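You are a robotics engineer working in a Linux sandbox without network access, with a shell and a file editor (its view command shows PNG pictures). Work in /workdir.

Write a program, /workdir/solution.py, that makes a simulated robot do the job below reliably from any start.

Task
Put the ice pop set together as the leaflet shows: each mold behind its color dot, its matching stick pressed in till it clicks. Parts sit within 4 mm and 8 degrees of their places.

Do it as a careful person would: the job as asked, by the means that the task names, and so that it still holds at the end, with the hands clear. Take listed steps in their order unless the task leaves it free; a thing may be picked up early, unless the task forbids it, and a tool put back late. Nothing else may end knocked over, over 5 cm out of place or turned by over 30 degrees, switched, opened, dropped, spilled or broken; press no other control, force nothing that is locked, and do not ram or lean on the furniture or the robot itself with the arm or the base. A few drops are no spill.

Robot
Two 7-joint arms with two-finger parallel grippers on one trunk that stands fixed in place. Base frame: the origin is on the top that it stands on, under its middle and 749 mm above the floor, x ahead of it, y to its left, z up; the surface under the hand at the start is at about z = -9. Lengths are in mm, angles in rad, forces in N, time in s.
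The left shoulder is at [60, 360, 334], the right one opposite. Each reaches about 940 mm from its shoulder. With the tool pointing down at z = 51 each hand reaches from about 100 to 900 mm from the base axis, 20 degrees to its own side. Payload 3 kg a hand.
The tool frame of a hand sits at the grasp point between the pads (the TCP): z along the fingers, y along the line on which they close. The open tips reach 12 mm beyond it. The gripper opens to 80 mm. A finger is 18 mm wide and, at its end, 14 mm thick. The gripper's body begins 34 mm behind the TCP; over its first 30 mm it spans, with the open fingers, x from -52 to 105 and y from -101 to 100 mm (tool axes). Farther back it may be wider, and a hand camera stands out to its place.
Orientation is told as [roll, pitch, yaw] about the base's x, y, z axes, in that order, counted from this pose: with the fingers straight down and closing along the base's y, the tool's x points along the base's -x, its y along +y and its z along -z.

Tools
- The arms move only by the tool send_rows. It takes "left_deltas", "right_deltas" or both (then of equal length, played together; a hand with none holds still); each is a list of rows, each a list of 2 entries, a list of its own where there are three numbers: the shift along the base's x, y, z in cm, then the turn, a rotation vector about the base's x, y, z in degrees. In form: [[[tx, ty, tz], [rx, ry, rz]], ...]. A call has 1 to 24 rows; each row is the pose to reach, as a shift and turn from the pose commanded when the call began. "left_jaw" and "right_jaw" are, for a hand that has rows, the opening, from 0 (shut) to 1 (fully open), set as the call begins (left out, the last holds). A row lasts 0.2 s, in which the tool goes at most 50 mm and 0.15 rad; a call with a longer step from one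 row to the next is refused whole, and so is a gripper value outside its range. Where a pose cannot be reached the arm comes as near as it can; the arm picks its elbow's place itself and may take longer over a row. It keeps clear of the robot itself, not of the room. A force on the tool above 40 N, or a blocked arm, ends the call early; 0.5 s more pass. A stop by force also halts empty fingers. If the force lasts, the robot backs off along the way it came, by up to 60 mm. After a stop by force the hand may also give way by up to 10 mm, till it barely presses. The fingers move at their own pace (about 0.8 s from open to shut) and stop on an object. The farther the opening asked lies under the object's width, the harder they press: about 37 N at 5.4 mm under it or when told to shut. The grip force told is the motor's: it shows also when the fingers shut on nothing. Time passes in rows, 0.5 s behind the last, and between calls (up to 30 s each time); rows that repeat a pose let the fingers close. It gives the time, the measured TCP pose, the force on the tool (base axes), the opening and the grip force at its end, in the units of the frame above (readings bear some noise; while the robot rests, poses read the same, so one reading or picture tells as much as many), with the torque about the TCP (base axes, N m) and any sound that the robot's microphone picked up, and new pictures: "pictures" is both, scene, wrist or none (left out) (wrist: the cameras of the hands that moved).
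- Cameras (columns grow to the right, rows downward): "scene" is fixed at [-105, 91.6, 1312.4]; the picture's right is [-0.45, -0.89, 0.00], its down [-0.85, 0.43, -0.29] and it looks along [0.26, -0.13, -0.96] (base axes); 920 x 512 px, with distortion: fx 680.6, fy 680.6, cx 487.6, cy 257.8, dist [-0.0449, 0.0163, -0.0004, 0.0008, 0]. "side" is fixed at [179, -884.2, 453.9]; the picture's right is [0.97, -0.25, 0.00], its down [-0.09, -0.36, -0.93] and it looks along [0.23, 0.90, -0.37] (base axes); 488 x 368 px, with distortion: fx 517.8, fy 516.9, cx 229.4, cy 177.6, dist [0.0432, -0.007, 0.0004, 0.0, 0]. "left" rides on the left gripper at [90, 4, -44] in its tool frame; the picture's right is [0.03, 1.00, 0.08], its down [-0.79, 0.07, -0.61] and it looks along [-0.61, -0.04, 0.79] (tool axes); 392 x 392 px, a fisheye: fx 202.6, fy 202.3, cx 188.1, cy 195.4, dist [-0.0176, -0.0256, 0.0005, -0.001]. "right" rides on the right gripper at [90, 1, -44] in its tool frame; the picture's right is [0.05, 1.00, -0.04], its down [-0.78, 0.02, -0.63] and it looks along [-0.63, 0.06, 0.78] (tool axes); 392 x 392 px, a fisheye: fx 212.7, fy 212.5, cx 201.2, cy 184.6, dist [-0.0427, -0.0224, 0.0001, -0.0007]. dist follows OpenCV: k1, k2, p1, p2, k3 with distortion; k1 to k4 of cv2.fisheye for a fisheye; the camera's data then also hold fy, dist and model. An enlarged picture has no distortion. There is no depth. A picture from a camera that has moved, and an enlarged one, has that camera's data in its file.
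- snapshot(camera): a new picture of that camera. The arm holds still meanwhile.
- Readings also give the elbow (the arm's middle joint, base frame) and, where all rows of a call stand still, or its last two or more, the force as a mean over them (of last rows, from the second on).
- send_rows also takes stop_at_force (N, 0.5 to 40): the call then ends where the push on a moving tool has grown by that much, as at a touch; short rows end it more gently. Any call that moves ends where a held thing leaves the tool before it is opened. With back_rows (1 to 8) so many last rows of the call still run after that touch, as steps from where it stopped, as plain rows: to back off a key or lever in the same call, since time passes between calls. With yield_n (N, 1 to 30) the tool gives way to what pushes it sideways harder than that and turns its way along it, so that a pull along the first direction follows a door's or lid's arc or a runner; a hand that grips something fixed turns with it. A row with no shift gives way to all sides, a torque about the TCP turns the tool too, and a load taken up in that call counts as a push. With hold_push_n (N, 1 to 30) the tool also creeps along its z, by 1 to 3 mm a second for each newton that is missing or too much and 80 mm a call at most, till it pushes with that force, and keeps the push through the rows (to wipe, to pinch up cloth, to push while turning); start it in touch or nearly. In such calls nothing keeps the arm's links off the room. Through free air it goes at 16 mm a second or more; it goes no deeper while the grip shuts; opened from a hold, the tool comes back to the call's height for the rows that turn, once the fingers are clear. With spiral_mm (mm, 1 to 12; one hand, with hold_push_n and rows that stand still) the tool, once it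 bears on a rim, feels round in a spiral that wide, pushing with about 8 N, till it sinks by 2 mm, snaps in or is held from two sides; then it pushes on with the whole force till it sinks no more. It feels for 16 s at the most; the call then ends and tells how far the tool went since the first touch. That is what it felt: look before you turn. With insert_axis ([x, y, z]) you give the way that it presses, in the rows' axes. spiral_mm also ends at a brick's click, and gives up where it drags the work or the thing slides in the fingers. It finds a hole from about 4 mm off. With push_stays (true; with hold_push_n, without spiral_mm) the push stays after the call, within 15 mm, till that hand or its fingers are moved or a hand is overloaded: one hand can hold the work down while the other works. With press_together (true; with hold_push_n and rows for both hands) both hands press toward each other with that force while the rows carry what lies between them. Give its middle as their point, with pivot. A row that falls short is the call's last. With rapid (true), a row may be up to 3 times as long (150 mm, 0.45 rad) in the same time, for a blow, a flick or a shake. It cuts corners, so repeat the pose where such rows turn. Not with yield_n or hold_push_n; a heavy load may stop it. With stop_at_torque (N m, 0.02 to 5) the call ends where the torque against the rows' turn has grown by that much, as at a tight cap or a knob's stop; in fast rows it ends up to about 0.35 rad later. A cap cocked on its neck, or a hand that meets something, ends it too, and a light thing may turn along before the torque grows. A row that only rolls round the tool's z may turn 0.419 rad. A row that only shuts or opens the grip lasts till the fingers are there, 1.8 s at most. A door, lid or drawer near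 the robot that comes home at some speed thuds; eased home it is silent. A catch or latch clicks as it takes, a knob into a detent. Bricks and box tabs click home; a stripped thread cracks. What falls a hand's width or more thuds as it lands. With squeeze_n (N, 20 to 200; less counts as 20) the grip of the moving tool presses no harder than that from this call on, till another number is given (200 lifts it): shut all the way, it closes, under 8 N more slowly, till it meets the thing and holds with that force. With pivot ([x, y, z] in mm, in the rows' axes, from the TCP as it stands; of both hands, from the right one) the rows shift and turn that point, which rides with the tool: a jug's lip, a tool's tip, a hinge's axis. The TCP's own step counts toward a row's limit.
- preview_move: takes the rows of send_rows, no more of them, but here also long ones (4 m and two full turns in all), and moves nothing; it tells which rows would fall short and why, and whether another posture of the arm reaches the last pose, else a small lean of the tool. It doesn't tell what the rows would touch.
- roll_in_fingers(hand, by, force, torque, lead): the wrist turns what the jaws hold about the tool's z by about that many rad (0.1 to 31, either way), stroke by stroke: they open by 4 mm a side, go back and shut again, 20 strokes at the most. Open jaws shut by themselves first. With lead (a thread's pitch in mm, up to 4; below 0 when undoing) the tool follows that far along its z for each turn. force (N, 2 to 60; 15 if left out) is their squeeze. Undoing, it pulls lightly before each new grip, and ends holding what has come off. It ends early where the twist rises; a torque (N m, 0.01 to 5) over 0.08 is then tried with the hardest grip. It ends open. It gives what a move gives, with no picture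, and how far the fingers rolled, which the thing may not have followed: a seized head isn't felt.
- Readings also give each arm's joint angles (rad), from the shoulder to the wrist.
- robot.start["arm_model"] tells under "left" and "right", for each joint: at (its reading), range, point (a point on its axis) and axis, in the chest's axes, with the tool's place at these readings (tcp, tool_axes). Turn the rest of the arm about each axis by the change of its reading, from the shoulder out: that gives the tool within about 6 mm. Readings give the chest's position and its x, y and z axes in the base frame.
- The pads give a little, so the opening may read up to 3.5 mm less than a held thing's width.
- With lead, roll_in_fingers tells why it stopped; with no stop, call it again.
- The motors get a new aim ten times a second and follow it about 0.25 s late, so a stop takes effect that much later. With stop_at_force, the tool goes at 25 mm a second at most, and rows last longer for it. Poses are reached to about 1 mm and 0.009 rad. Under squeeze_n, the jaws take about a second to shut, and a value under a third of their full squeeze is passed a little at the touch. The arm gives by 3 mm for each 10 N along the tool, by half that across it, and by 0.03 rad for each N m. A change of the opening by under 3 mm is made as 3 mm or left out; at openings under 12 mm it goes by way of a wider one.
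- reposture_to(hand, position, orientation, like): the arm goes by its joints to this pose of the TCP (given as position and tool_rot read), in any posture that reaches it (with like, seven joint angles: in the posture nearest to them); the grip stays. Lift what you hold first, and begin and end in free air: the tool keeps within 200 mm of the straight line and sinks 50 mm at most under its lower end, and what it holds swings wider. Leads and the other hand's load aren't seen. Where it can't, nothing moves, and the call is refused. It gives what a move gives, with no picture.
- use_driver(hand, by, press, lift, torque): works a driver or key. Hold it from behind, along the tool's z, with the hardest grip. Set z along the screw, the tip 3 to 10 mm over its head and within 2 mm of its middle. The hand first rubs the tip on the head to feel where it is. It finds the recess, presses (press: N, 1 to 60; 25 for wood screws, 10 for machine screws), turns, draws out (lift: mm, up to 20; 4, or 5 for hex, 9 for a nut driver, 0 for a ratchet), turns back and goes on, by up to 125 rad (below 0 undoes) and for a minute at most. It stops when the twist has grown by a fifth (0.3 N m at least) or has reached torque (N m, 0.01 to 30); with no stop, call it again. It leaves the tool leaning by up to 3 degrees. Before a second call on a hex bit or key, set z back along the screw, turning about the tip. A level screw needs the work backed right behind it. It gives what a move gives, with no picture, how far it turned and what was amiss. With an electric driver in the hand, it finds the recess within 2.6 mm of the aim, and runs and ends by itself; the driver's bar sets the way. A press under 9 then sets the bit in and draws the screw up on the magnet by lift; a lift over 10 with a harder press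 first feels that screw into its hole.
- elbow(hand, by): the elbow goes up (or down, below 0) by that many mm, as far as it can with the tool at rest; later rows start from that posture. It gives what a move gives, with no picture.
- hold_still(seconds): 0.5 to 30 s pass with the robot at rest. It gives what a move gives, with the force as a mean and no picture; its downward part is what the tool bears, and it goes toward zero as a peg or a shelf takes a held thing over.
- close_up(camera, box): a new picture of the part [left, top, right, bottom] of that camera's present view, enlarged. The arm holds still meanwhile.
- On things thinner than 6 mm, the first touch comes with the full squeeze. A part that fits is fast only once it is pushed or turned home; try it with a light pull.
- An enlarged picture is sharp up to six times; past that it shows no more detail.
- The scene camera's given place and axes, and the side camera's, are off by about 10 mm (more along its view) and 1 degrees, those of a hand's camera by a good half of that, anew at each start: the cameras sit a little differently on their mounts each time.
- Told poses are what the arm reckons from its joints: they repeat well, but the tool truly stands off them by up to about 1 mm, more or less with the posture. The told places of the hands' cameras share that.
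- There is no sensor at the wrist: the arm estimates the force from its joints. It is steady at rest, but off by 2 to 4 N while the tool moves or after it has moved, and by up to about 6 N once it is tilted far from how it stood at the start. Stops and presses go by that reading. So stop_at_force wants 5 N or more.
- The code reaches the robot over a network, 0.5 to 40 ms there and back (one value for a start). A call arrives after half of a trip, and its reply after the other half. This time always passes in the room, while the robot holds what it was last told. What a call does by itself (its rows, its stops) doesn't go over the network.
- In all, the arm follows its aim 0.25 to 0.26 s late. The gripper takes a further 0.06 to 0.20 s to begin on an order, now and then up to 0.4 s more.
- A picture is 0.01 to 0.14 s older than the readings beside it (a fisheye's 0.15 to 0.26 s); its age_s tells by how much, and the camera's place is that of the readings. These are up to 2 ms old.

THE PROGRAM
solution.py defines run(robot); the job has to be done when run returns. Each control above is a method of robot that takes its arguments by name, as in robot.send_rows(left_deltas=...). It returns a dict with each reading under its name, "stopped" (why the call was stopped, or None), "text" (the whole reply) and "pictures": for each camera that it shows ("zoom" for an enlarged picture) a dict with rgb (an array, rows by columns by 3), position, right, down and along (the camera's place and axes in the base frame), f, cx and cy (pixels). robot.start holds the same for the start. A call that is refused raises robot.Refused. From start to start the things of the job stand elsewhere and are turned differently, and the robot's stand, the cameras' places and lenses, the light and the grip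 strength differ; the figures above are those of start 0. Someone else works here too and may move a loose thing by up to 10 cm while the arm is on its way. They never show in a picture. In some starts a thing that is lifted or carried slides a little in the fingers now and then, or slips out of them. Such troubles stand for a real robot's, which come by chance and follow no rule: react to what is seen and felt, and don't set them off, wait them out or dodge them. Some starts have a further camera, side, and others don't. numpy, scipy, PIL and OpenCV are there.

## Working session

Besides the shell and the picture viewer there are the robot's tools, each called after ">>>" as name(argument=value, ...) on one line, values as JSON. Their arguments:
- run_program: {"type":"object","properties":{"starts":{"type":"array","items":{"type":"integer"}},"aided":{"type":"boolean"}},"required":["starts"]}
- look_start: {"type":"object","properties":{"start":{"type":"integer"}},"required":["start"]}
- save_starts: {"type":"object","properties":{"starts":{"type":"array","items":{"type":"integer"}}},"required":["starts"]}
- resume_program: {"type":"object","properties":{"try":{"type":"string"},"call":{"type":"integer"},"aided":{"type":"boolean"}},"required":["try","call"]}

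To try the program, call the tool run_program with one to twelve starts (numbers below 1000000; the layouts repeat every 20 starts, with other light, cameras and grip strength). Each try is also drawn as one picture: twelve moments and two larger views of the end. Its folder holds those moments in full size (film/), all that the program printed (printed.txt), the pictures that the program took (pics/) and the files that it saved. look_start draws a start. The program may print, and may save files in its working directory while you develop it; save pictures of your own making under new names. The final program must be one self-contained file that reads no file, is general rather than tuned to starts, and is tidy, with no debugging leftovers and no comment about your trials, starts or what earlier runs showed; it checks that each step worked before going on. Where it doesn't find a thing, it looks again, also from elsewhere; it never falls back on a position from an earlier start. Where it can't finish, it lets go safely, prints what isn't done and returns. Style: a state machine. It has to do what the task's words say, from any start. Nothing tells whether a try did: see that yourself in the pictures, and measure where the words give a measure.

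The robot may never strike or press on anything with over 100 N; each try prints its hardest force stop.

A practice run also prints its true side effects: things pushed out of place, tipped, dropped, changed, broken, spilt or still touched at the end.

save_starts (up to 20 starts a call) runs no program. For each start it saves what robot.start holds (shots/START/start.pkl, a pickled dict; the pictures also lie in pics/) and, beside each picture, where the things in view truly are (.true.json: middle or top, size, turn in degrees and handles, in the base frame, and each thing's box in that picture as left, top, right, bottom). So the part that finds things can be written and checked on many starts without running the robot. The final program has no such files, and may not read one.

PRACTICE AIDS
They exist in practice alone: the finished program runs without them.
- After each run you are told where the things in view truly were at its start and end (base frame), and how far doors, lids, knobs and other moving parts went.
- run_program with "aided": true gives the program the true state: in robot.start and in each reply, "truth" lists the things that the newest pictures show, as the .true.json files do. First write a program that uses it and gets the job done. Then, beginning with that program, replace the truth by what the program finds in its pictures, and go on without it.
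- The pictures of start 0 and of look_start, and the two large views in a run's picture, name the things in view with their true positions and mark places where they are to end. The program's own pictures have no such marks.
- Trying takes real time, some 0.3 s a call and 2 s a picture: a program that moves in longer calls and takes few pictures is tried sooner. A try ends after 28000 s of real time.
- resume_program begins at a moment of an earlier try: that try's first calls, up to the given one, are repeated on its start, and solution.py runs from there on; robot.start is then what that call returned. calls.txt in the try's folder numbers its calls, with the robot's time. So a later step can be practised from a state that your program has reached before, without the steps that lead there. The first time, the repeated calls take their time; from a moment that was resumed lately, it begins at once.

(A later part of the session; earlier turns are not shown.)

>>> run_program(starts=[60,61,62,63,64,65,66,67,68,69,70,71])

```text
start 60: the program ran to its end; ended at 985 s after 694 calls; force stops 0; side effects: none; picture: runs/023_start60/film.png
truly, at the start (base frame, mm): ice pop stand middle [311.0, -37.0, 16.0], turned -168.0 degrees; red ice pop mold middle [243.0, 175.0, 7.0], turned 105.0 degrees; orange ice pop mold middle [380.0, 115.0, 7.0], turned 130.0 degrees; yellow ice pop mold middle [343.0, 201.0, 7.0], turned 121.0 degrees; green ice pop mold middle [339.0, 297.0, 7.0], turned -76.0 degrees; blue ice pop mold middle [264.0, 96.0, 7.0], turned 62.0 degrees; purple ice pop mold middle [223.0, 255.0, 7.0], turned 105.0 degrees; red ice pop stick middle [497.0, -389.0, 54.0], turned -66.0 degrees; orange ice pop stick middle [383.0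, -277.0, 54.0], turned -75.0 degrees; yellow ice pop stick middle [401.0, -343.0, 54.0], turned 105.0 degrees; green ice pop stick middle [479.0, -322.0, 54.0], turned -75.0 degrees; blue ice pop stick middle [461.0, -255.0, 54.0], turned 106.0 degrees; purple ice pop stick middle [419.0, -410.0, 54.0], turned 119.0 degrees; leaflet middle [603.0, 40.0, 124.0], turned -75.0 degrees; bamboo drying board middle [440.0, -333.0, 24.0], turned -75.0 degrees; mold tray middle [303.0, 191.0, -2.0], turned -75.0 degrees
truly, at the end (base frame, mm): ice pop stand middle [311.0, -37.0, 16.0], turned -168.0 degrees; red ice pop mold middle [382.0, -55.0, 39.0], turned 12.0 degrees; orange ice pop mold middle [318.0, -68.0, 39.0], turned 12.0 degrees; yellow ice pop mold middle [252.0, -83.0, 39.0], turned 12.0 degrees; green ice pop mold middle [368.0, 8.0, 39.0], turned -168.0 degrees; blue ice pop mold middle [303.0, -7.0, 39.0], turned 13.0 degrees; purple ice pop mold middle [238.0, -20.0, 39.0], turned 12.0 degrees; red ice pop stick middle [383.0, -54.0, 73.0], turned 12.0 degrees; orange ice pop stick middle [318.0, -68.0, 72.0], turned 12.0 degrees; yellow ice pop stick middle [252.0, -83.0, 73.0], turned -167.0 degrees; green ice pop stick middle [369.0, 8.0, 73.0], turned 12.0 degrees; blue ice pop stick middle [304.0, -6.0, 73.0], turned -167.0 degrees; purple ice pop stick middle [238.0, -20.0, 73.0], turned -168.0 degrees; bamboo drying board middle [440.0, -333.0, 24.0], turned -75.0 degrees
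0 setbacks; All molds are in the stand and all sticks have clicked.

start 61: the program ran to its end; ended at 1305 s after 830 calls; force stops 0; side effects: none; picture: runs/023_start61/film.png
truly, at the start (base frame, mm): ice pop stand middle [262.0, 22.0, 17.0], turned -159.0 degrees; red ice pop mold middle [243.0, 327.0, 8.0], turned 85.0 degrees; orange ice pop mold middle [234.0, 256.0, 8.0], turned 84.0 degrees; yellow ice pop mold middle [370.0, 410.0, 8.0], turned 86.0 degrees; green ice pop mold middle [375.0, 310.0, 8.0], turned -137.0 degrees; blue ice pop mold middle [376.0, 227.0, 8.0], turned 93.0 degrees; purple ice pop mold middle [251.0, 409.0, 8.0], turned 85.0 degrees; red ice pop stick middle [221.0, -134.0, 55.0], turned 73.0 degrees; orange ice pop stick middle [283.0, -280.0, 55.0], turned -94.0 degrees; yellow ice pop stick middle [203.0, -270.0, 55.0], turned 83.0 degrees; green ice pop stick middle [212.0, -202.0, 55.0], turned 83.0 degrees; blue ice pop stick middle [300.0, -145.0, 55.0], turned -99.0 degrees; purple ice pop stick middle [291.0, -212.0, 55.0], turned -82.0 degrees; leaflet middle [524.0, 10.0, 125.0], turned -94.0 degrees; mold tray middle [304.0, 321.0, -1.0], turned -95.0 degrees
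truly, at the end (base frame, mm): ice pop stand middle [262.0, 22.0, 17.0], turned -159.0 degrees; red ice pop mold middle [334.0, 18.0, 40.0], turned 21.0 degrees; orange ice pop mold middle [273.0, -7.0, 40.0], turned 21.0 degrees; yellow ice pop mold middle [212.0, -31.0, 40.0], turned 21.0 degrees; green ice pop mold middle [313.0, 76.0, 40.0], turned 21.0 degrees; blue ice pop mold middle [251.0, 52.0, 40.0], turned 21.0 degrees; purple ice pop mold middle [189.0, 28.0, 40.0], turned 21.0 degrees; red ice pop stick middle [335.0, 18.0, 73.0], turned 21.0 degrees; orange ice pop stick middle [274.0, -7.0, 73.0], turned 21.0 degrees; yellow ice pop stick middle [212.0, -31.0, 73.0], turned -159.0 degrees; green ice pop stick middle [313.0, 76.0, 73.0], turned 22.0 degrees; blue ice pop stick middle [251.0, 52.0, 73.0], turned -159.0 degrees; purple ice pop stick middle [190.0, 28.0, 73.0], turned -159.0 degrees
2 setbacks; All molds are in the stand and all sticks have clicked.

start 62: the program ran to its end; ended at 949 s after 682 calls; force stops 0; side effects: none; picture: runs/023_start62/film.png
truly, at the start (base frame, mm): ice pop stand middle [278.0, -6.0, 16.0], turned 93.0 degrees; red ice pop mold middle [348.0, 268.0, 8.0], turned 78.0 degrees; orange ice pop mold middle [337.0, 203.0, 8.0], turned -107.0 degrees; yellow ice pop mold middle [455.0, 241.0, 8.0], turned -128.0 degrees; green ice pop mold middle [482.0, 311.0, 8.0], turned -123.0 degrees; blue ice pop mold middle [451.0, 171.0, 8.0], turned 73.0 degrees; purple ice pop mold middle [365.0, 344.0, 8.0], turned 78.0 degrees; red ice pop stick middle [238.0, -288.0, 53.0], turned -90.0 degrees; orange ice pop stick middle [238.0, -221.0, 53.0], turned -90.0 degrees; yellow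 ice pop stick middle [316.0, -288.0, 53.0], turned -90.0 degrees; green ice pop stick middle [316.0, -355.0, 53.0], turned -90.0 degrees; blue ice pop stick middle [237.0, -354.0, 53.0], turned -90.0 degrees; purple ice pop stick middle [317.0, -222.0, 53.0], turned -104.0 degrees; leaflet middle [593.0, -63.0, 125.0], turned -102.0 degrees; mold tray middle [406.0, 255.0, -1.0], turned -102.0 degrees; bamboo drying board middle [277.0, -288.0, 24.0], turned -90.0 degrees
truly, at the end (base frame, mm): ice pop stand middle [278.0, -6.0, 16.0], turned 93.0 degrees; red ice pop mold middle [250.0, -73.0, 39.0], turned 93.0 degrees; orange ice pop mold middle [247.0, -8.0, 39.0], turned 93.0 degrees; yellow ice pop mold middle [245.0, 58.0, 39.0], turned 92.0 degrees; green ice pop mold middle [312.0, -69.0, 39.0], turned 93.0 degrees; blue ice pop mold middle [309.0, -4.0, 39.0], turned 93.0 degrees; purple ice pop mold middle [306.0, 61.0, 39.0], turned 93.0 degrees; red ice pop stick middle [250.0, -72.0, 71.0], turned -88.0 degrees; orange ice pop stick middle [247.0, -8.0, 71.0], turned -88.0 degrees; yellow ice pop stick middle [245.0, 58.0, 71.0], turned 92.0 degrees; green ice pop stick middle [312.0, -70.0, 71.0], turned 93.0 degrees; blue ice pop stick middle [309.0, -4.0, 71.0], turned -86.0 degrees; purple ice pop stick middle [306.0, 61.0, 71.0], turned -87.0 degrees
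0 setbacks; All molds are in the stand and all sticks have clicked.

start 63: the program ran to its end; ended at 1072 s after 698 calls; force stops 0; side effects: none; picture: runs/023_start63/film.png
truly, at the start (base frame, mm): ice pop stand middle [271.0, -104.0, 19.0], turned 2.0 degrees; red ice pop mold middle [236.0, 178.0, 10.0], turned 90.0 degrees; orange ice pop mold middle [245.0, 83.0, 10.0], turned 98.0 degrees; yellow ice pop mold middle [348.0, 247.0, 10.0], turned 106.0 degrees; green ice pop mold middle [368.0, 180.0, 10.0], turned 81.0 degrees; blue ice pop mold middle [355.0, 99.0, 10.0], turned -4.0 degrees; purple ice pop mold middle [235.0, 258.0, 10.0], turned 90.0 degrees; red ice pop stick middle [288.0, -298.0, 59.0], turned -75.0 degrees; orange ice pop stick middle [244.0, -457.0, 59.0], turned 105.0 degrees; yellow ice pop stick middle [225.0, -389.0, 59.0], turned -59.0 degrees; green ice pop stick middle [306.0, -367.0, 59.0], turned 105.0 degrees; blue ice pop stick middle [207.0, -320.0, 59.0], turned 115.0 degrees; purple ice pop stick middle [324.0, -436.0, 59.0], turned -75.0 degrees; leaflet middle [552.0, 33.0, 127.0], turned -88.0 degrees; bamboo drying board middle [266.0, -378.0, 28.0], turned -75.0 degrees; mold tray middle [295.0, 178.0, 1.0], turned -90.0 degrees
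truly, at the end (base frame, mm): ice pop stand middle [271.0, -104.0, 19.0], turned 2.0 degrees; red ice pop mold middle [200.0, -73.0, 43.0], turned -178.0 degrees; orange ice pop mold middle [269.0, -70.0, 43.0], turned 2.0 degrees; yellow ice pop mold middle [338.0, -69.0, 43.0], turned 2.0 degrees; green ice pop mold middle [203.0, -138.0, 43.0], turned -178.0 degrees; blue ice pop mold middle [272.0, -135.0, 43.0], turned 2.0 degrees; purple ice pop mold middle [341.0, -133.0, 43.0], turned 2.0 degrees; red ice pop stick middle [201.0, -73.0, 78.0], turned 3.0 degrees; orange ice pop stick middle [270.0, -70.0, 78.0], turned -177.0 degrees; yellow ice pop stick middle [339.0, -69.0, 78.0], turned 2.0 degrees; green ice pop stick middle [204.0, -138.0, 78.0], turned -177.0 degrees; blue ice pop stick middle [272.0, -135.0, 78.0], turned 2.0 degrees; purple ice pop stick middle [342.0, -133.0, 78.0], turned 4.0 degrees; bamboo drying board middle [266.0, -378.0, 28.0], turned -75.0 degrees
0 setbacks; All molds are in the stand and all sticks have clicked.

start 64: the program ran to its end; ended at 1017 s after 703 calls; force stops 0; side effects: none; picture: runs/023_start64/film.png
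truly, at the start (base frame, mm): ice pop stand middle [291.0, -2.0, 20.0], turned 4.0 degrees; red ice pop mold middle [274.0, 303.0, 11.0], turned 90.0 degrees; orange ice pop mold middle [403.0, 224.0, 11.0], turned -75.0 degrees; yellow ice pop mold middle [385.0, 384.0, 11.0], turned -104.0 degrees; green ice pop mold middle [269.0, 231.0, 11.0], turned -98.0 degrees; blue ice pop mold middle [413.0, 299.0, 11.0], turned -91.0 degrees; purple ice pop mold middle [275.0, 382.0, 11.0], turned 90.0 degrees; red ice pop stick middle [283.0, -176.0, 60.0], turned -90.0 degrees; orange ice pop stick middle [284.0, -249.0, 60.0], turned -93.0 degrees; yellow ice pop stick middle [367.0, -320.0, 60.0], turned -95.0 degrees; green ice pop stick middle [367.0, -176.0, 60.0], turned 90.0 degrees; blue ice pop stick middle [283.0, -320.0, 60.0], turned -90.0 degrees; purple ice pop stick middle [367.0, -248.0, 60.0], turned 90.0 degrees; leaflet middle [586.0, 21.0, 127.0], turned -92.0 degrees; mold tray middle [334.0, 302.0, 2.0], turned -90.0 degrees; bamboo drying board middle [325.0, -248.0, 29.0], turned -90.0 degrees
truly, at the end (base frame, mm): ice pop stand middle [291.0, -2.0, 20.0], turned 4.0 degrees; red ice pop mold middle [219.0, 26.0, 44.0], turned 4.0 degrees; orange ice pop mold middle [288.0, 30.0, 44.0], turned 4.0 degrees; yellow ice pop mold middle [357.0, 36.0, 44.0], turned 4.0 degrees; green ice pop mold middle [225.0, -40.0, 44.0], turned 4.0 degrees; blue ice pop mold middle [293.0, -35.0, 44.0], turned 4.0 degrees; purple ice pop mold middle [362.0, -30.0, 44.0], turned 4.0 degrees; red ice pop stick middle [220.0, 26.0, 79.0], turned 4.0 degrees; orange ice pop stick middle [289.0, 30.0, 79.0], turned 4.0 degrees; yellow ice pop stick middle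 [358.0, 36.0, 79.0], turned 4.0 degrees; green ice pop stick middle [225.0, -40.0, 79.0], turned -176.0 degrees; blue ice pop stick middle [293.0, -35.0, 79.0], turned 5.0 degrees; purple ice pop stick middle [362.0, -30.0, 79.0], turned -176.0 degrees
0 setbacks; All molds are in the stand and all sticks have clicked.

start 65: the program ran to its end; ended at 1107 s after 776 calls; force stops 0; side effects: none; picture: runs/023_start65/film.png
truly, at the start (base frame, mm): ice pop stand middle [364.0, 92.0, 20.0], turned -74.0 degrees; red ice pop mold middle [301.0, 362.0, 12.0], turned 92.0 degrees; orange ice pop mold middle [410.0, 286.0, 12.0], turned 110.0 degrees; yellow ice pop mold middle [417.0, 381.0, 12.0], turned 102.0 degrees; green ice pop mold middle [419.0, 453.0, 12.0], turned -97.0 degrees; blue ice pop mold middle [303.0, 271.0, 12.0], turned 113.0 degrees; purple ice pop mold middle [299.0, 440.0, 12.0], turned 92.0 degrees; red ice pop stick middle [329.0, -159.0, 56.0], turned 83.0 degrees; orange ice pop stick middle [404.0, -93.0, 56.0], turned -89.0 degrees; yellow ice pop stick middle [405.0, -158.0, 56.0], turned -89.0 degrees; green ice pop stick middle [330.0, -223.0, 56.0], turned -89.0 degrees; blue ice pop stick middle [406.0, -222.0, 56.0], turned -89.0 degrees; purple ice pop stick middle [328.0, -95.0, 56.0], turned -89.0 degrees; leaflet middle [636.0, 94.0, 130.0], turned -88.0 degrees; mold tray middle [359.0, 364.0, 4.0], turned -88.0 degrees; bamboo drying board middle [367.0, -158.0, 28.0], turned -89.0 degrees
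truly, at the end (base frame, mm): ice pop stand middle [365.0, 92.0, 20.0], turned -74.0 degrees; red ice pop mold middle [376.0, 160.0, 42.0], turned 106.0 degrees; orange ice pop mold middle [393.0, 101.0, 42.0], turned 106.0 degrees; yellow ice pop mold middle [410.0, 41.0, 42.0], turned 106.0 degrees; green ice pop mold middle [320.0, 145.0, 42.0], turned 106.0 degrees; blue ice pop mold middle [337.0, 85.0, 42.0], turned 106.0 degrees; purple ice pop mold middle [353.0, 25.0, 42.0], turned 106.0 degrees; red ice pop stick middle [376.0, 161.0, 73.0], turned 106.0 degrees; orange ice pop stick middle [393.0, 101.0, 73.0], turned -74.0 degrees; yellow ice pop stick middle [410.0, 41.0, 73.0], turned -74.0 degrees; green ice pop stick middle [320.0, 145.0, 73.0], turned -74.0 degrees; blue ice pop stick middle [337.0, 85.0, 73.0], turned -74.0 degrees; purple ice pop stick middle [353.0, 25.0, 73.0], turned -74.0 degrees; mold tray middle [359.0, 364.0, 4.0], turned -88.0 degrees
2 setbacks; All molds are in the stand and all sticks have clicked.

start 66: the program ran to its end; ended at 958 s after 681 calls; force stops 0; side effects: none; picture: runs/023_start66/film.png
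truly, at the start (base frame, mm): ice pop stand middle [320.0, 14.0, 22.0], turned 29.0 degrees; red ice pop mold middle [311.0, 273.0, 14.0], turned 91.0 degrees; orange ice pop mold middle [293.0, 202.0, 14.0], turned 90.0 degrees; yellow ice pop mold middle [445.0, 359.0, 14.0], turned 74.0 degrees; green ice pop mold middle [428.0, 281.0, 14.0], turned 97.0 degrees; blue ice pop mold middle [449.0, 190.0, 14.0], turned 53.0 degrees; purple ice pop mold middle [310.0, 355.0, 14.0], turned 91.0 degrees; red ice pop stick middle [411.0, -352.0, 61.0], turned -76.0 degrees; orange ice pop stick middle [328.0, -283.0, 61.0], turned 105.0 degrees; yellow ice pop stick middle [329.0, -353.0, 61.0], turned 91.0 degrees; green ice pop stick middle [327.0, -213.0, 61.0], turned -88.0 degrees; blue ice pop stick middle [410.0, -212.0, 61.0], turned 91.0 degrees; purple ice pop stick middle [411.0, -282.0, 61.0], turned 91.0 degrees; leaflet middle [630.0, -13.0, 130.0], turned -90.0 degrees; mold tray middle [372.0, 274.0, 5.0], turned -89.0 degrees; bamboo drying board middle [369.0, -282.0, 30.0], turned -89.0 degrees
truly, at the end (base frame, mm): ice pop stand middle [320.0, 14.0, 22.0], turned 29.0 degrees; red ice pop mold middle [244.0, 9.0, 46.0], turned 29.0 degrees; orange ice pop mold middle [305.0, 42.0, 46.0], turned -151.0 degrees; yellow ice pop mold middle [364.0, 75.0, 46.0], turned 29.0 degrees; green ice pop mold middle [275.0, -46.0, 46.0], turned 29.0 degrees; blue ice pop mold middle [335.0, -13.0, 46.0], turned 29.0 degrees; purple ice pop mold middle [394.0, 20.0, 46.0], turned 29.0 degrees; red ice pop stick middle [245.0, 9.0, 80.0], turned 29.0 degrees; orange ice pop stick middle [306.0, 42.0, 80.0], turned -151.0 degrees; yellow ice pop stick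 middle [365.0, 75.0, 80.0], turned -151.0 degrees; green ice pop stick middle [276.0, -46.0, 80.0], turned -151.0 degrees; blue ice pop stick middle [336.0, -13.0, 80.0], turned 29.0 degrees; purple ice pop stick middle [395.0, 20.0, 80.0], turned -151.0 degrees; bamboo drying board middle [369.0, -282.0, 30.0], turned -90.0 degrees
0 setbacks; All molds are in the stand and all sticks have clicked.

start 67: the program ran to its end; ended at 1259 s after 808 calls; force stops 0; side effects: none; picture: runs/023_start67/film.png
truly, at the start (base frame, mm): ice pop stand middle [237.0, 27.0, 23.0], turned 23.0 degrees; red ice pop mold middle [227.0, 280.0, 14.0], turned 93.0 degrees; orange ice pop mold middle [232.0, 195.0, 14.0], turned -87.0 degrees; yellow ice pop mold middle [342.0, 218.0, 14.0], turned 115.0 degrees; green ice pop mold middle [335.0, 297.0, 14.0], turned -78.0 degrees; blue ice pop mold middle [332.0, 386.0, 14.0], turned -88.0 degrees; purple ice pop mold middle [221.0, 366.0, 14.0], turned 93.0 degrees; red ice pop stick middle [284.0, -192.0, 61.0], turned 94.0 degrees; orange ice pop stick middle [365.0, -186.0, 61.0], turned 94.0 degrees; yellow ice pop stick middle [375.0, -323.0, 61.0], turned 94.0 degrees; green ice pop stick middle [294.0, -329.0, 61.0], turned 94.0 degrees; blue ice pop stick middle [289.0, -261.0, 61.0], turned -75.0 degrees; purple ice pop stick middle [370.0, -255.0, 61.0], turned 94.0 degrees; leaflet middle [565.0, 36.0, 131.0], turned -84.0 degrees; mold tray middle [290.0, 284.0, 5.0], turned -87.0 degrees; bamboo drying board middle [330.0, -258.0, 31.0], turned -86.0 degrees
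truly, at the end (base frame, mm): ice pop stand middle [238.0, 27.0, 23.0], turned 23.0 degrees; red ice pop mold middle [164.0, 30.0, 46.0], turned -156.0 degrees; orange ice pop mold middle [224.0, 56.0, 46.0], turned -157.0 degrees; yellow ice pop mold middle [287.0, 82.0, 46.0], turned 24.0 degrees; green ice pop mold middle [189.0, -29.0, 46.0], turned 23.0 degrees; blue ice pop mold middle [249.0, -3.0, 46.0], turned 23.0 degrees; purple ice pop mold middle [310.0, 25.0, 46.0], turned 23.0 degrees; red ice pop stick middle [164.0, 30.0, 79.0], turned 24.0 degrees; orange ice pop stick middle [224.0, 56.0, 80.0], turned -158.0 degrees; yellow ice pop stick middle [288.0, 82.0, 80.0], turned -156.0 degrees; green ice pop stick middle [189.0, -29.0, 80.0], turned -157.0 degrees; blue ice pop stick middle [250.0, -3.0, 80.0], turned 23.0 degrees; purple ice pop stick middle [311.0, 25.0, 80.0], turned -157.0 degrees
1 setbacks; All molds are in the stand and all sticks have clicked.

start 68: the program ran to its end; ended at 920 s after 691 calls; force stops 0; side effects: none; picture: runs/023_start68/film.png
truly, at the start (base frame, mm): ice pop stand middle [326.0, 3.0, 19.0], turned 179.0 degrees; red ice pop mold middle [312.0, 272.0, 10.0], turned 86.0 degrees; orange ice pop mold middle [422.0, 333.0, 10.0], turned 112.0 degrees; yellow ice pop mold middle [428.0, 195.0, 10.0], turned -90.0 degrees; green ice pop mold middle [306.0, 175.0, 10.0], turned 89.0 degrees; blue ice pop mold middle [427.0, 264.0, 10.0], turned 101.0 degrees; purple ice pop mold middle [317.0, 350.0, 10.0], turned 86.0 degrees; red ice pop stick middle [240.0, -336.0, 60.0], turned -120.0 degrees; orange ice pop stick middle [361.0, -219.0, 60.0], turned 59.0 degrees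; yellow ice pop stick middle [259.0, -266.0, 60.0], turned -105.0 degrees; green ice pop stick middle [278.0, -197.0, 60.0], turned 89.0 degrees; blue ice pop stick middle [341.0, -289.0, 60.0], turned -102.0 degrees; purple ice pop stick middle [322.0, -359.0, 60.0], turned 80.0 degrees; leaflet middle [593.0, -47.0, 127.0], turned -93.0 degrees; bamboo drying board middle [300.0, -278.0, 28.0], turned -105.0 degrees; mold tray middle [370.0, 268.0, 1.0], turned -94.0 degrees
truly, at the end (base frame, mm): ice pop stand middle [326.0, 3.0, 19.0], turned 179.0 degrees; red ice pop mold middle [395.0, -31.0, 44.0], turned 179.0 degrees; orange ice pop mold middle [325.0, -29.0, 44.0], turned -1.0 degrees; yellow ice pop mold middle [254.0, -29.0, 44.0], turned -1.0 degrees; green ice pop mold middle [396.0, 34.0, 44.0], turned -2.0 degrees; blue ice pop mold middle [326.0, 35.0, 44.0], turned -1.0 degrees; purple ice pop mold middle [256.0, 38.0, 44.0], turned -1.0 degrees; red ice pop stick middle [395.0, -31.0, 79.0], turned 179.0 degrees; orange ice pop stick middle [325.0, -29.0, 79.0], turned -1.0 degrees; yellow ice pop stick middle [255.0, -29.0, 79.0], turned -1.0 degrees; green ice pop stick middle [397.0, 34.0, 79.0], turned -1.0 degrees; blue ice pop stick middle [326.0, 35.0, 79.0], turned -1.0 degrees; purple ice pop stick middle [257.0, 38.0, 79.0], turned 179.0 degrees
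0 setbacks; All molds are in the stand and all sticks have clicked.

start 69: the program ran to its end; ended at 1269 s after 873 calls; force stops 1, the hardest at 40 N; side effects: none; picture: runs/023_start69/film.png
truly, at the start (base frame, mm): ice pop stand middle [216.0, -36.0, 19.0], turned -157.0 degrees; red ice pop mold middle [236.0, 244.0, 10.0], turned 86.0 degrees; orange ice pop mold middle [230.0, 168.0, 10.0], turned 59.0 degrees; yellow ice pop mold middle [357.0, 145.0, 10.0], turned -103.0 degrees; green ice pop mold middle [348.0, 320.0, 10.0], turned 86.0 degrees; blue ice pop mold middle [351.0, 255.0, 10.0], turned 83.0 degrees; purple ice pop mold middle [241.0, 320.0, 10.0], turned 86.0 degrees; red ice pop stick middle [289.0, -311.0, 58.0], turned 78.0 degrees; orange ice pop stick middle [206.0, -312.0, 58.0], turned 95.0 degrees; yellow ice pop stick middle [288.0, -241.0, 58.0], turned 91.0 degrees; green ice pop stick middle [207.0, -382.0, 58.0], turned -89.0 degrees; blue ice pop stick middle [290.0, -381.0, 58.0], turned -89.0 degrees; purple ice pop stick middle [205.0, -243.0, 58.0], turned -89.0 degrees; leaflet middle [511.0, -101.0, 127.0], turned -97.0 degrees; bamboo drying board middle [247.0, -312.0, 27.0], turned -89.0 degrees; mold tray middle [292.0, 239.0, 1.0], turned -94.0 degrees
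truly, at the end (base frame, mm): ice pop stand middle [216.0, -35.0, 19.0], turned -157.0 degrees; red ice pop mold middle [290.0, -39.0, 43.0], turned -157.0 degrees; orange ice pop mold middle [228.0, -65.0, 43.0], turned 24.0 degrees; yellow ice pop mold middle [164.0, -91.0, 43.0], turned 23.0 degrees; green ice pop mold middle [266.0, 21.0, 43.0], turned -157.0 degrees; blue ice pop mold middle [202.0, -5.0, 43.0], turned 23.0 degrees; purple ice pop mold middle [140.0, -32.0, 43.0], turned 23.0 degrees; red ice pop stick middle [291.0, -39.0, 77.0], turned 23.0 degrees; orange ice pop stick middle [227.0, -65.0, 77.0], turned -156.0 degrees; yellow ice pop stick middle [165.0, -90.0, 77.0], turned 23.0 degrees; green ice pop stick middle [266.0, 21.0, 77.0], turned 23.0 degrees; blue ice pop stick middle [202.0, -5.0, 77.0], turned 23.0 degrees; purple ice pop stick middle [141.0, -32.0, 77.0], turned -157.0 degrees
2 setbacks; All molds are in the stand and all sticks have clicked.

start 70: the program ran to its end; ended at 937 s after 692 calls; force stops 0; side effects: none; picture: runs/023_start70/film.png
truly, at the start (base frame, mm): ice pop stand middle [380.0, -5.0, 17.0], turned 168.0 degrees; red ice pop mold middle [351.0, 283.0, 8.0], turned 76.0 degrees; orange ice pop mold middle [503.0, 320.0, 8.0], turned 58.0 degrees; yellow ice pop mold middle [446.0, 184.0, 8.0], turned -109.0 degrees; green ice pop mold middle [460.0, 259.0, 8.0], turned 61.0 degrees; blue ice pop mold middle [326.0, 215.0, 8.0], turned -105.0 degrees; purple ice pop mold middle [371.0, 365.0, 8.0], turned 76.0 degrees; red ice pop stick middle [229.0, -318.0, 58.0], turned -93.0 degrees; orange ice pop stick middle [342.0, -191.0, 58.0], turned -85.0 degrees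; yellow ice pop stick middle [314.0, -335.0, 58.0], turned 64.0 degrees; green ice pop stick middle [328.0, -263.0, 58.0], turned -106.0 degrees; blue ice pop stick middle [243.0, -246.0, 58.0], turned 79.0 degrees; purple ice pop stick middle [257.0, -174.0, 58.0], turned -101.0 degrees; leaflet middle [614.0, -24.0, 124.0], turned -103.0 degrees; bamboo drying board middle [286.0, -255.0, 26.0], turned -101.0 degrees; mold tray middle [412.0, 268.0, -2.0], turned -104.0 degrees
truly, at the end (base frame, mm): ice pop stand middle [380.0, -5.0, 17.0], turned 168.0 degrees; red ice pop mold middle [443.0, -51.0, 42.0], turned -12.0 degrees; orange ice pop mold middle [374.0, -38.0, 42.0], turned -12.0 degrees; yellow ice pop mold middle [303.0, -24.0, 42.0], turned -12.0 degrees; green ice pop mold middle [456.0, 15.0, 42.0], turned -12.0 degrees; blue ice pop mold middle [387.0, 29.0, 42.0], turned -12.0 degrees; purple ice pop mold middle [317.0, 43.0, 42.0], turned -12.0 degrees; red ice pop stick middle [443.0, -51.0, 78.0], turned -12.0 degrees; orange ice pop stick middle [374.0, -38.0, 78.0], turned -11.0 degrees; yellow ice pop stick middle [303.0, -24.0, 78.0], turned 168.0 degrees; green ice pop stick middle [456.0, 15.0, 78.0], turned 168.0 degrees; blue ice pop stick middle [387.0, 29.0, 78.0], turned -12.0 degrees; purple ice pop stick middle [317.0, 43.0, 78.0], turned -12.0 degrees
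0 setbacks; All molds are in the stand and all sticks have clicked.

start 71: the program ran to its end; ended at 1007 s after 752 calls; force stops 0; side effects: none; picture: runs/023_start71/film.png
truly, at the start (base frame, mm): ice pop stand middle [362.0, -120.0, 14.0], turned 6.0 degrees; red ice pop mold middle [264.0, 196.0, 6.0], turned 96.0 degrees; orange ice pop mold middle [380.0, 115.0, 6.0], turned 94.0 degrees; yellow ice pop mold middle [382.0, 200.0, 6.0], turned -83.0 degrees; green ice pop mold middle [278.0, 101.0, 6.0], turned 130.0 degrees; blue ice pop mold middle [400.0, 280.0, 6.0], turned -132.0 degrees; purple ice pop mold middle [255.0, 282.0, 6.0], turned 96.0 degrees; red ice pop stick middle [323.0, -296.0, 52.0], turned 111.0 degrees; orange ice pop stick middle [357.0, -427.0, 52.0], turned 112.0 degrees; yellow ice pop stick middle [400.0, -276.0, 52.0], turned 105.0 degrees; green ice pop stick middle [433.0, -407.0, 52.0], turned -81.0 degrees; blue ice pop stick middle [417.0, -341.0, 52.0], turned -90.0 degrees; purple ice pop stick middle [340.0, -361.0, 52.0], turned 110.0 degrees; leaflet middle [613.0, -26.0, 123.0], turned -87.0 degrees; bamboo drying board middle [378.0, -351.0, 22.0], turned -75.0 degrees; mold tray middle [328.0, 203.0, -3.0], turned -84.0 degrees
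truly, at the end (base frame, mm): ice pop stand middle [362.0, -120.0, 14.0], turned 6.0 degrees; red ice pop mold middle [293.0, -97.0, 37.0], turned -174.0 degrees; orange ice pop mold middle [359.0, -89.0, 37.0], turned 6.0 degrees; yellow ice pop mold middle [423.0, -82.0, 37.0], turned 6.0 degrees; green ice pop mold middle [300.0, -158.0, 37.0], turned -174.0 degrees; blue ice pop mold middle [366.0, -151.0, 37.0], turned 6.0 degrees; purple ice pop mold middle [431.0, -143.0, 37.0], turned -173.0 degrees; red ice pop stick middle [294.0, -97.0, 70.0], turned -174.0 degrees; orange ice pop stick middle [360.0, -88.0, 70.0], turned -174.0 degrees; yellow ice pop stick middle [424.0, -82.0, 70.0], turned -174.0 degrees; green ice pop stick middle [301.0, -158.0, 70.0], turned 7.0 degrees; blue ice pop stick middle [367.0, -151.0, 70.0], turned 6.0 degrees; purple ice pop stick middle [432.0, -143.0, 70.0], turned -173.0 degrees; bamboo drying board middle [378.0, -351.0, 22.0], turned -75.0 degrees
1 setbacks; All molds are in the stand and all sticks have clicked.
```

```bash
cd /workdir && cp -r dev/src dev/src_023 && cat dev/pr.sh dev/build.sh && wc -l dev/src/* && dev/pr.sh 023_start61 023_start65 023_start67 023_start69 023_start71 | cut -c1-220 | head -150
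```

```text
#!/bin/bash
for d in "$@"; do echo "--- $d"; grep "PRINT\|DROP\|HOOKERR" /workdir/runs/$d/log.txt | awk '{t=$1; $1=""; if ($0==p) {n++} else { if (p!="") print t0, p, (n>1?"x"n:""); p=$0; n=1; t0=t } } END {print t0,p}' | sed 's/ PRINT//' | cut -c1-110; done
#!/bin/bash
# usage: build.sh [extra dev files appended]
cd /workdir; cat dev/src/[a-z]_*.py > dev/core.py; cat dev/core.py "$@" > solution.py; python3 -m py_compile solution.py
   158 dev/src/a_geometry.py
    56 dev/src/b_shapes.py
   115 dev/src/c_arm.py
    68 dev/src/d_view.py
   112 dev/src/e_stand.py
   204 dev/src/f_parts.py
   169 dev/src/g_table.py
   114 dev/src/h_rig.py
   367 dev/src/i_plan.py
   123 dev/src/j_eyes.py
   567 dev/src/k_job.py
  2053 total
--- 023_start61
205.3  orange mold, pick: the fingers didn't get round it 
380.6  red mold, pick: the fingers didn't get hold of it 
1305.2  All molds are in the stand and all sticks have clicked.
--- 023_start65
72.4  yellow mold, pick: it isn't where it was 
573.0  blue mold, pick: the fingers didn't get hold of it 
1106.9  All molds are in the stand and all sticks have clicked.
--- 023_start67
713.2  purple mold, pick: it isn't where it was 
1259.2  All molds are in the stand and all sticks have clicked.
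--- 023_start69
302.7  red mold, set_in: it met something on its way in 
626.4  purple mold, pick: the fingers didn't get round it 
1269.0  All molds are in the stand and all sticks have clicked.
--- 023_start71
550.1  purple mold, check: the purple mold doesn't sit right 
1006.8  All molds are in the stand and all sticks have clicked.
```

```bash
cd /workdir && cat dev/src/k_job.py | head -330
```

```text
# ---------------------------------------------------------------- the state machine

TOUCH, FIRM_PUSH = 8.0, 31.0
SQUEEZE = {"mold": 25, "stick": 200}
MOST_SETBACKS = 10
EASY = 8.0  # a pick that costs less is taken without weighing others
# (yaw, roll, pitch, distance, squint) of a hand's views of a spot
VIEWPOINTS = ((50, 0, 0, 250, 40), (0, 0, 30, 250, 35), (0, 35, 0, 250, 30), (-75, 0, 0, 250, 40),
              (-90, 35, 0, 250, 18), (0, 0, 0, 300, 20), (100, 0, 0, 300, 20), (-40, 20, 15, 300, 30))


class State(Enum):
    CALIBRATE = auto()
    SURVEY = auto()
    CHOOSE = auto()
    SEARCH = auto()
    MAKE_ROOM = auto()
    APPROACH = auto()
    PICK = auto()
    ROUTE = auto()
    HAND_OVER = auto()
    LAY_DOWN = auto()
    CARRY = auto()
    SET_IN = auto()
    PRESS = auto()
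    REALIGN = auto()
    CHECK = auto()
    INSPECT = auto()
    RECOVER = auto()
    FINISH = auto()
    DONE = auto()


class Job:
    """Each state is the method of its name, which returns the next state or raises a Setback."""

    def __init__(self, robot):
        self.rig = Rig(robot)
        self.mover = Mover(self.rig, lambda but: np.array([box(1500, 1500, (-100, 130))]))
        self.table = self.eyes = self.part = None
        self.attempt = self.meeting = None
        self.watchers = []
        self.setbacks = 0
        self.shaken = False  # whether something has fallen since the stand was last looked over
        self.hemmed = None  # the part for which others are being laid aside

    def run(self):
        state = State.CALIBRATE
        while state is not State.DONE:
            try:
                state = getattr(self, state.name.lower())()
            except (Setback, self.rig.robot.Refused) as trouble:
                print(f"{self.part or 'the set'}, {state.name.lower()}: {trouble}")
                state = self.after_setback(state)
        self.report()

    def after_setback(self, state):
        if state is State.FINISH:
            return State.DONE
        if state in (State.APPROACH, State.PICK) and self.attempt:
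            self.part.failed.append(self.attempt)
        (self if self.part is None or state in (State.SURVEY, State.RECOVER) else self.part).setbacks += 1
        hopeless = self.setbacks >= MOST_SETBACKS or self.mover.hold and self.part.setbacks >= 2 * MOST_SETBACKS
        return State.FINISH if hopeless else State.RECOVER

    def report(self):
        undone = [str(part) for part in self.table.parts if not part.placed] if self.table else ["the whole set"]
        print(f"Not done: {', '.join(undone)}." if undone else "All molds are in the stand and all sticks have clicked.")

    # ------------------------------------------------------------ steps that several states use

    def waiting(self):
        return [part for part in self.table.parts if not part.placed and part.setbacks < MOST_SETBACKS]

    def due(self):
        """The parts that are left of the leaflet's present step."""
        ready = [part for part in self.waiting() if part.kind == "mold" or self.table.twin(part).placed]
        return [part for part in ready if all(part.step <= other.step for other in ready)]

    def views_of(self, hand, spot, margin):
        """Yields views of a spot from those viewpoints that the hand can get to."""
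        self.rig.open(hand, FULL_GAP)
        for yaw, roll, pitch, distance, squint in VIEWPOINTS:
            axes = turn(X, -SIDE[hand] * roll) @ turn(Y, pitch) @ turn(Z, SIDE[hand] * yaw) @ DOWN
            if self.mover.go(hand, [viewpoint(self.rig, hand, spot, axes, distance, squint)]):
                self.rig.settle(hand)
                yield self.rig.look(hand, [spot], margin)

    def look_round(self, spot, margin, count):
        """So many views of a spot from different sides, or as many as the hands can get."""
        views = []
        for hand in sorted(HANDS, key=lambda hand: abs(norm(spot - self.rig.arms[hand].points[0]) - 600)):
            if len(views) < count:
                self.mover.park(OTHER[hand])
                views += itertools.islice(self.views_of(hand, spot, margin), count - len(views))
        return views

    def park_both(self):
        for hand in sorted(HANDS, key=lambda hand: -SIDE[hand] * self.rig.tool(hand)[1, 3]):
            self.mover.park(hand)

    def find_leaflet(self, level):
        view = self.rig.look("scene", np.r_[grid((300, 750), (-450, 450), [0]), grid([750], (-300, 300), [265])])
        return put(find_panel(view, LEAFLET_SHEET, shift(480, 0, level), 240, 40)[1], LEAFLET_BOXES)

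    def first_sightings(self):
        """Yields what one view after another shows of the stand, the scene camera's first."""
        centre = np.array([320.0, 0, STAND_HEIGHT])
        yield sight_stand(self.rig.look("scene", grid((90, 560), (-250, 250), [30])), centre, 300)
        for spot in centre + grid((-60, 60), (-100, 100), [0]):
            yield sight_stand(self.rig.look("scene", [spot], 200), spot, 220)
        for hand in HANDS:
            for view in self.views_of(hand, centre + 60 * SIDE[hand] * Y, 220):
                yield sight_stand(view, centre, 300)
            self.mover.park(hand)

    def holds(self, hand, grasp):
        return max(grasp.width - 7, 1.0) < self.rig.gap(hand) < grasp.width + 4

    def check_hold(self):
        if not self.holds(self.mover.hold.hand, self.mover.hold.grasp):
            raise Setback("it left the fingers")

    def held_pose(self):
        return self.rig.tool(self.mover.hold.hand) @ self.mover.hold.held

    def measure_hold(self, cameras):
        self.check_hold()
        middle = carry(self.held_pose(), self.part.shape.middle)
        if not self.eyes.measure_hold(self.mover.hold, [self.rig.look(name, [middle], 62) for name in cameras]):
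            raise Setback("it doesn't sit in the fingers as it should")

    def seated_tool(self):
        return nearest_way_round(self.table.seat(self.part), self.held_pose()) @ inv(self.mover.hold.held)

    def seats(self):
        return [self.table.seat(self.part) @ turn(Z, way) for way in (0, 180)]

    def post_watcher(self):
        hand = self.mover.hold.hand
        self.watchers = [hand, OTHER[hand]] if self.mover.watch(self.table.seat(self.part)) else [hand]
        self.rig.settle(self.watchers[-1])

    def watch(self, place, margin):
        """The views of a place that the working hand and the watching one have."""
        views, hold = [self.rig.look(name, [place[:3, 3]], margin) for name in self.watchers], self.mover.hold
        for view in views if hold else []:
            view.blinds = joined([view.blinds, put(self.rig.tool(hold.hand), padded(hold.boxes, 1.5))])
        return views

    def see_mold(self, views):
        """Sees where exactly the held stick's mold is, and tells whether it stands upright in its slot."""
        mold = self.table.twin(self.part)
        place, support = self.eyes.refit(mold, self.table.seat(mold), views, SLOTTED, 4)
        if support > 0.75:
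            self.table.note(mold, place)
            mold.placed = True
        return support > 0.75

    def let_go(self):
        """Opens the hand that holds the part and draws it clear."""
        hold = self.mover.hold
        gaps = hold.grasp.width + np.arange(22, 9, -3)
        room = clearance(put(self.rig.tool(hold.hand), np.array([finger_boxes(gap) for gap in gaps])), self.table.obstacles())
        self.table.note(self.part, self.held_pose())
        self.mover.hold = None
        self.rig.open(hold.hand, gaps[np.argmax(room >= min(room[-1], 3))])
        self.rig.slide(hold.hand, self.rig.aim(hold.hand) @ shift(z=-20), pace=10)
        self.rig.slide(hold.hand, shift(z=LIFT - 20) @ self.rig.aim(hold.hand), rest=2)

    def put_down_here(self):
        """Lowers the held part straight down till it touches something, and lets go of it."""
        hand = self.mover.hold.hand
        drop = corners(put(self.rig.tool(hand), self.mover.riding(hand)))[:, 2].min() - self.table.level
        self.rig.slide(hand, shift(z=-drop) @ self.rig.tool(hand), pace=4, stop_at_force=6)
        self.let_go()

    def reach_for(self):
        self.attempt = None
        pick = self.mover.plan_pick(self.part, self.part.pose, self.table.seat(self.part))
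        if pick.hand is None:
            raise Setback("no hand can get at it")
        self.attempt = pick
        self.mover.park(OTHER[pick.hand])
        self.rig.open(pick.hand, pick.grasp.opening)
        self.mover.travel(pick.hand, self.part.pose @ pick.grasp.tool @ shift(z=-pick.lift), pick.posture)
        return pick.hand, pick.grasp

    def look_again(self, view, reach):
        """Corrects the part's pose by a new view; raises a Setback if it isn't within reach of where it was."""
        place, support = self.eyes.refit(self.part, self.part.pose, [view], reach=min(reach, 8))
        if support < 0.5 or not within(place, self.part.pose, reach, 1.3 * reach):
            self.table.lose(self.part)
            raise Setback("it isn't where it was")
        self.table.note(self.part, place)

    def neighbour_to_remove(self, part):
        """The loose part near this one whose removal gives a hand the most room at it."""
        table = self.table
        near = [other for other in table.parts if other is not part and other.pose is not None
                and norm(other.middle - part.middle) < 160 and other.setbacks < MOST_SETBACKS
                and not table.in_stand(other if other.kind == "stick" else table.twin(other))]
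        near.sort(key=lambda other: (not self.mover.fitting_grasps(part, part.pose, [other]), norm(other.middle - part.middle)))
        for other in near:
            if np.isfinite(self.mover.plan_pick(other, other.pose, table.seat(other)).cost):
                return other
        part.setbacks += MOST_SETBACKS // 2
        raise Setback("no hand can get at it")

    def accept(self, part, place):
        """Notes where a part is seen, and whether it is done with that."""
        seat = self.table.seat(part)
        part.placed = (part.kind == "mold" or part.clicked) and within(nearest_way_round(place, seat), seat, 5, 7)
        self.table.note(part, seat if part.placed else place)
        if part.placed and part.kind == "stick":
            self.accept(self.table.twin(part), seat)

    def verify(self, part, views):
        """Raises a Setback unless the part is seen in its seat."""
        place = self.eyes.at_seat(part, views)
        if place is None:
            self.table.lose(part)
            raise Setback(f"the {part} isn't in its place")
        self.accept(part, place)
        if not part.placed:
            raise Setback(f"the {part} doesn't sit right")

    # ------------------------------------------------------------ the states

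    def calibrate(self):
        """Finds the stand, and from its dots how the cameras truly sit."""
        rig, mover = self.rig, self.mover
        rig.forget_calibration()
        for hand in HANDS:
            rig.slide(hand, shift(z=max(350 - rig.tool(hand)[2, 3], 0)) @ rig.tool(hand))
        self.park_both()
        leaflet = padded(self.find_leaflet(0), 25)
        mover.obstacles = lambda but: joined([leaflet, [box(1500, 1500, (-100, 115))]])
        first = next(filter(None, self.first_sightings()), None)
        if first is None:
            raise Setback("the stand is not to be seen")
        stand, scale = lay_over(DOTS, first.places)
        shots = [("scene", None, first)] if first.view.name == "scene" else []
        for hand in HANDS:
            mover.park(OTHER[hand])
            sightings = (sight_stand(view, stand[:3, 3], 150, first.hues) for view in self.views_of(hand, stand[:3, 3], 110))
            own = [(hand, rig.twists(hand), seen) for seen in itertools.islice(filter(None, sightings), 4)]
            if len(own) < 3:
                raise Setback(f"the {hand} hand's camera saw too little of the stand")
            shots += own
        stand, scale, rig.mounts, rig.offsets, miss = calibrate(shots, stand, scale)
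        if miss > 0.25:
            raise Setback("the views of the stand disagree")
        hues = {}
        for name in rig.whites:
            own = [seen for camera, _, seen in shots if camera == name] or [first]
            rig.whites[name] = np.median([seen.white for seen in own], axis=0)
            shifts = [(seen.hues - first.hues + 180) % 360 - 180 for seen in own if len(seen.slots) == len(SLOTS)]
            hues[name] = first.hues + np.median(shifts or [0.0], axis=0)
        self.table = Table(stand, scale, name_colors(first.hues))
        self.eyes = Eyes(rig, self.table, hues)
        mover.obstacles = self.table.obstacles
        self.table.leaflet = leaflet
        return State.SURVEY

    def survey(self):
        """Looks over the whole table with the arms out of the way.  What has moved is to be looked at closely."""
        table, eyes = self.table, self.eyes
        self.park_both()
        table.leaflet = self.find_leaflet(table.level)
        if not eyes.find_stand(self.rig.look("scene", [table.stand[:3, 3]], 230)):
            hand = OTHER[self.mover.hold.hand] if self.mover.hold else HANDS[0]
            if not any(map(eyes.find_stand, self.views_of(hand, table.stand[:3, 3], 220))):
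                raise Setback("the stand is not to be seen")
            self.mover.park(hand)
        centres = [np.array([340.0, y, 0]) for y in (260, -260)]
        views = [self.rig.look("scene", centre + grid((-270, 270), (-310, 310), [30])) for centre in centres]

        def unmoved(part):
            place, support = eyes.refit(part, part.pose, views)
            return support > 0.4 and within(place, part.pose, 8, 15)

        def spot(part):
            return max((eyes.spot(part, view, centre, 400) for view, centre in zip(views, centres)), key=lambda found: found[1])

        held = self.mover.hold and self.mover.hold.part
        missed = [part for part in table.parts
                  if part is not held and (part.pose is None or not (table.in_stand(part) or unmoved(part)))]
        # The surest go first, so that a patch of color is not taken for both a mold and its stick.
        for part in sorted(missed, key=lambda part: -spot(part)[1]):
            place, _ = spot(part)
            if place is not None:
                (table.note if part.pose is None and not part.hints else table.lose)(part, place)
        eyes.find_tray(views[0])
        return State.ROUTE if held else State.CHOOSE

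    def choose(self):
        """Takes up the easiest of the parts that are due or, if all are hemmed in, makes room."""
        table = self.table
        self.part = next((part for part in self.waiting() if part.pose is None), None)
        if self.part:
            return State.SEARCH
        if self.shaken or not self.due():
            return State.INSPECT
        strays = [stray for part in self.due() for stray in table.in_the_way(part) if stray in self.waiting()]
        wanted = strays + [part for part in self.due() if not (strays and table.in_the_way(part))]
        if self.hemmed in self.waiting():
            strays = wanted = [self.hemmed]
        cost = functools.cache(lambda part: self.mover.plan_pick(part, part.pose, table.seat(part)).cost + part.setbacks)
        easy = (part for part in wanted if cost(part) < (np.inf if part in strays else EASY))
        self.part = next(easy, None) or min(strays or wanted, key=cost)
        return State.APPROACH if np.isfinite(cost(self.part)) else State.MAKE_ROOM

    def make_room(self):
        """Draws a part that no hand can grasp into the open with the fingertips, or else takes a neighbour away."""
        rig, mover, table, part = self.rig, self.mover, self.table, self.part
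        drag = mover.plan_drag(part, table.seat(part), table.level)
        if drag is None:
            part.setbacks += 1
            self.hemmed, self.part = part, self.neighbour_to_remove(part)
            return State.APPROACH
        hand, start, end, posture = drag
        mover.park(OTHER[hand])
        rig.shut(hand, SQUEEZE["mold"])
        mover.travel(hand, shift(z=LIFT) @ start, posture)
        rig.slide(hand, shift(z=25) @ start, pace=20)
        rig.slide(hand, shift(z=-6) @ start, pace=2, stop_at_force=6)
        rig.slide(hand, shift(z=-1.5) @ rig.tool(hand))
        rig.slide(hand, end @ inv(start) @ rig.aim(hand), pace=8, stop_at_force=15)
        rig.slide(hand, shift(z=LIFT) @ rig.aim(hand), pace=20)
```

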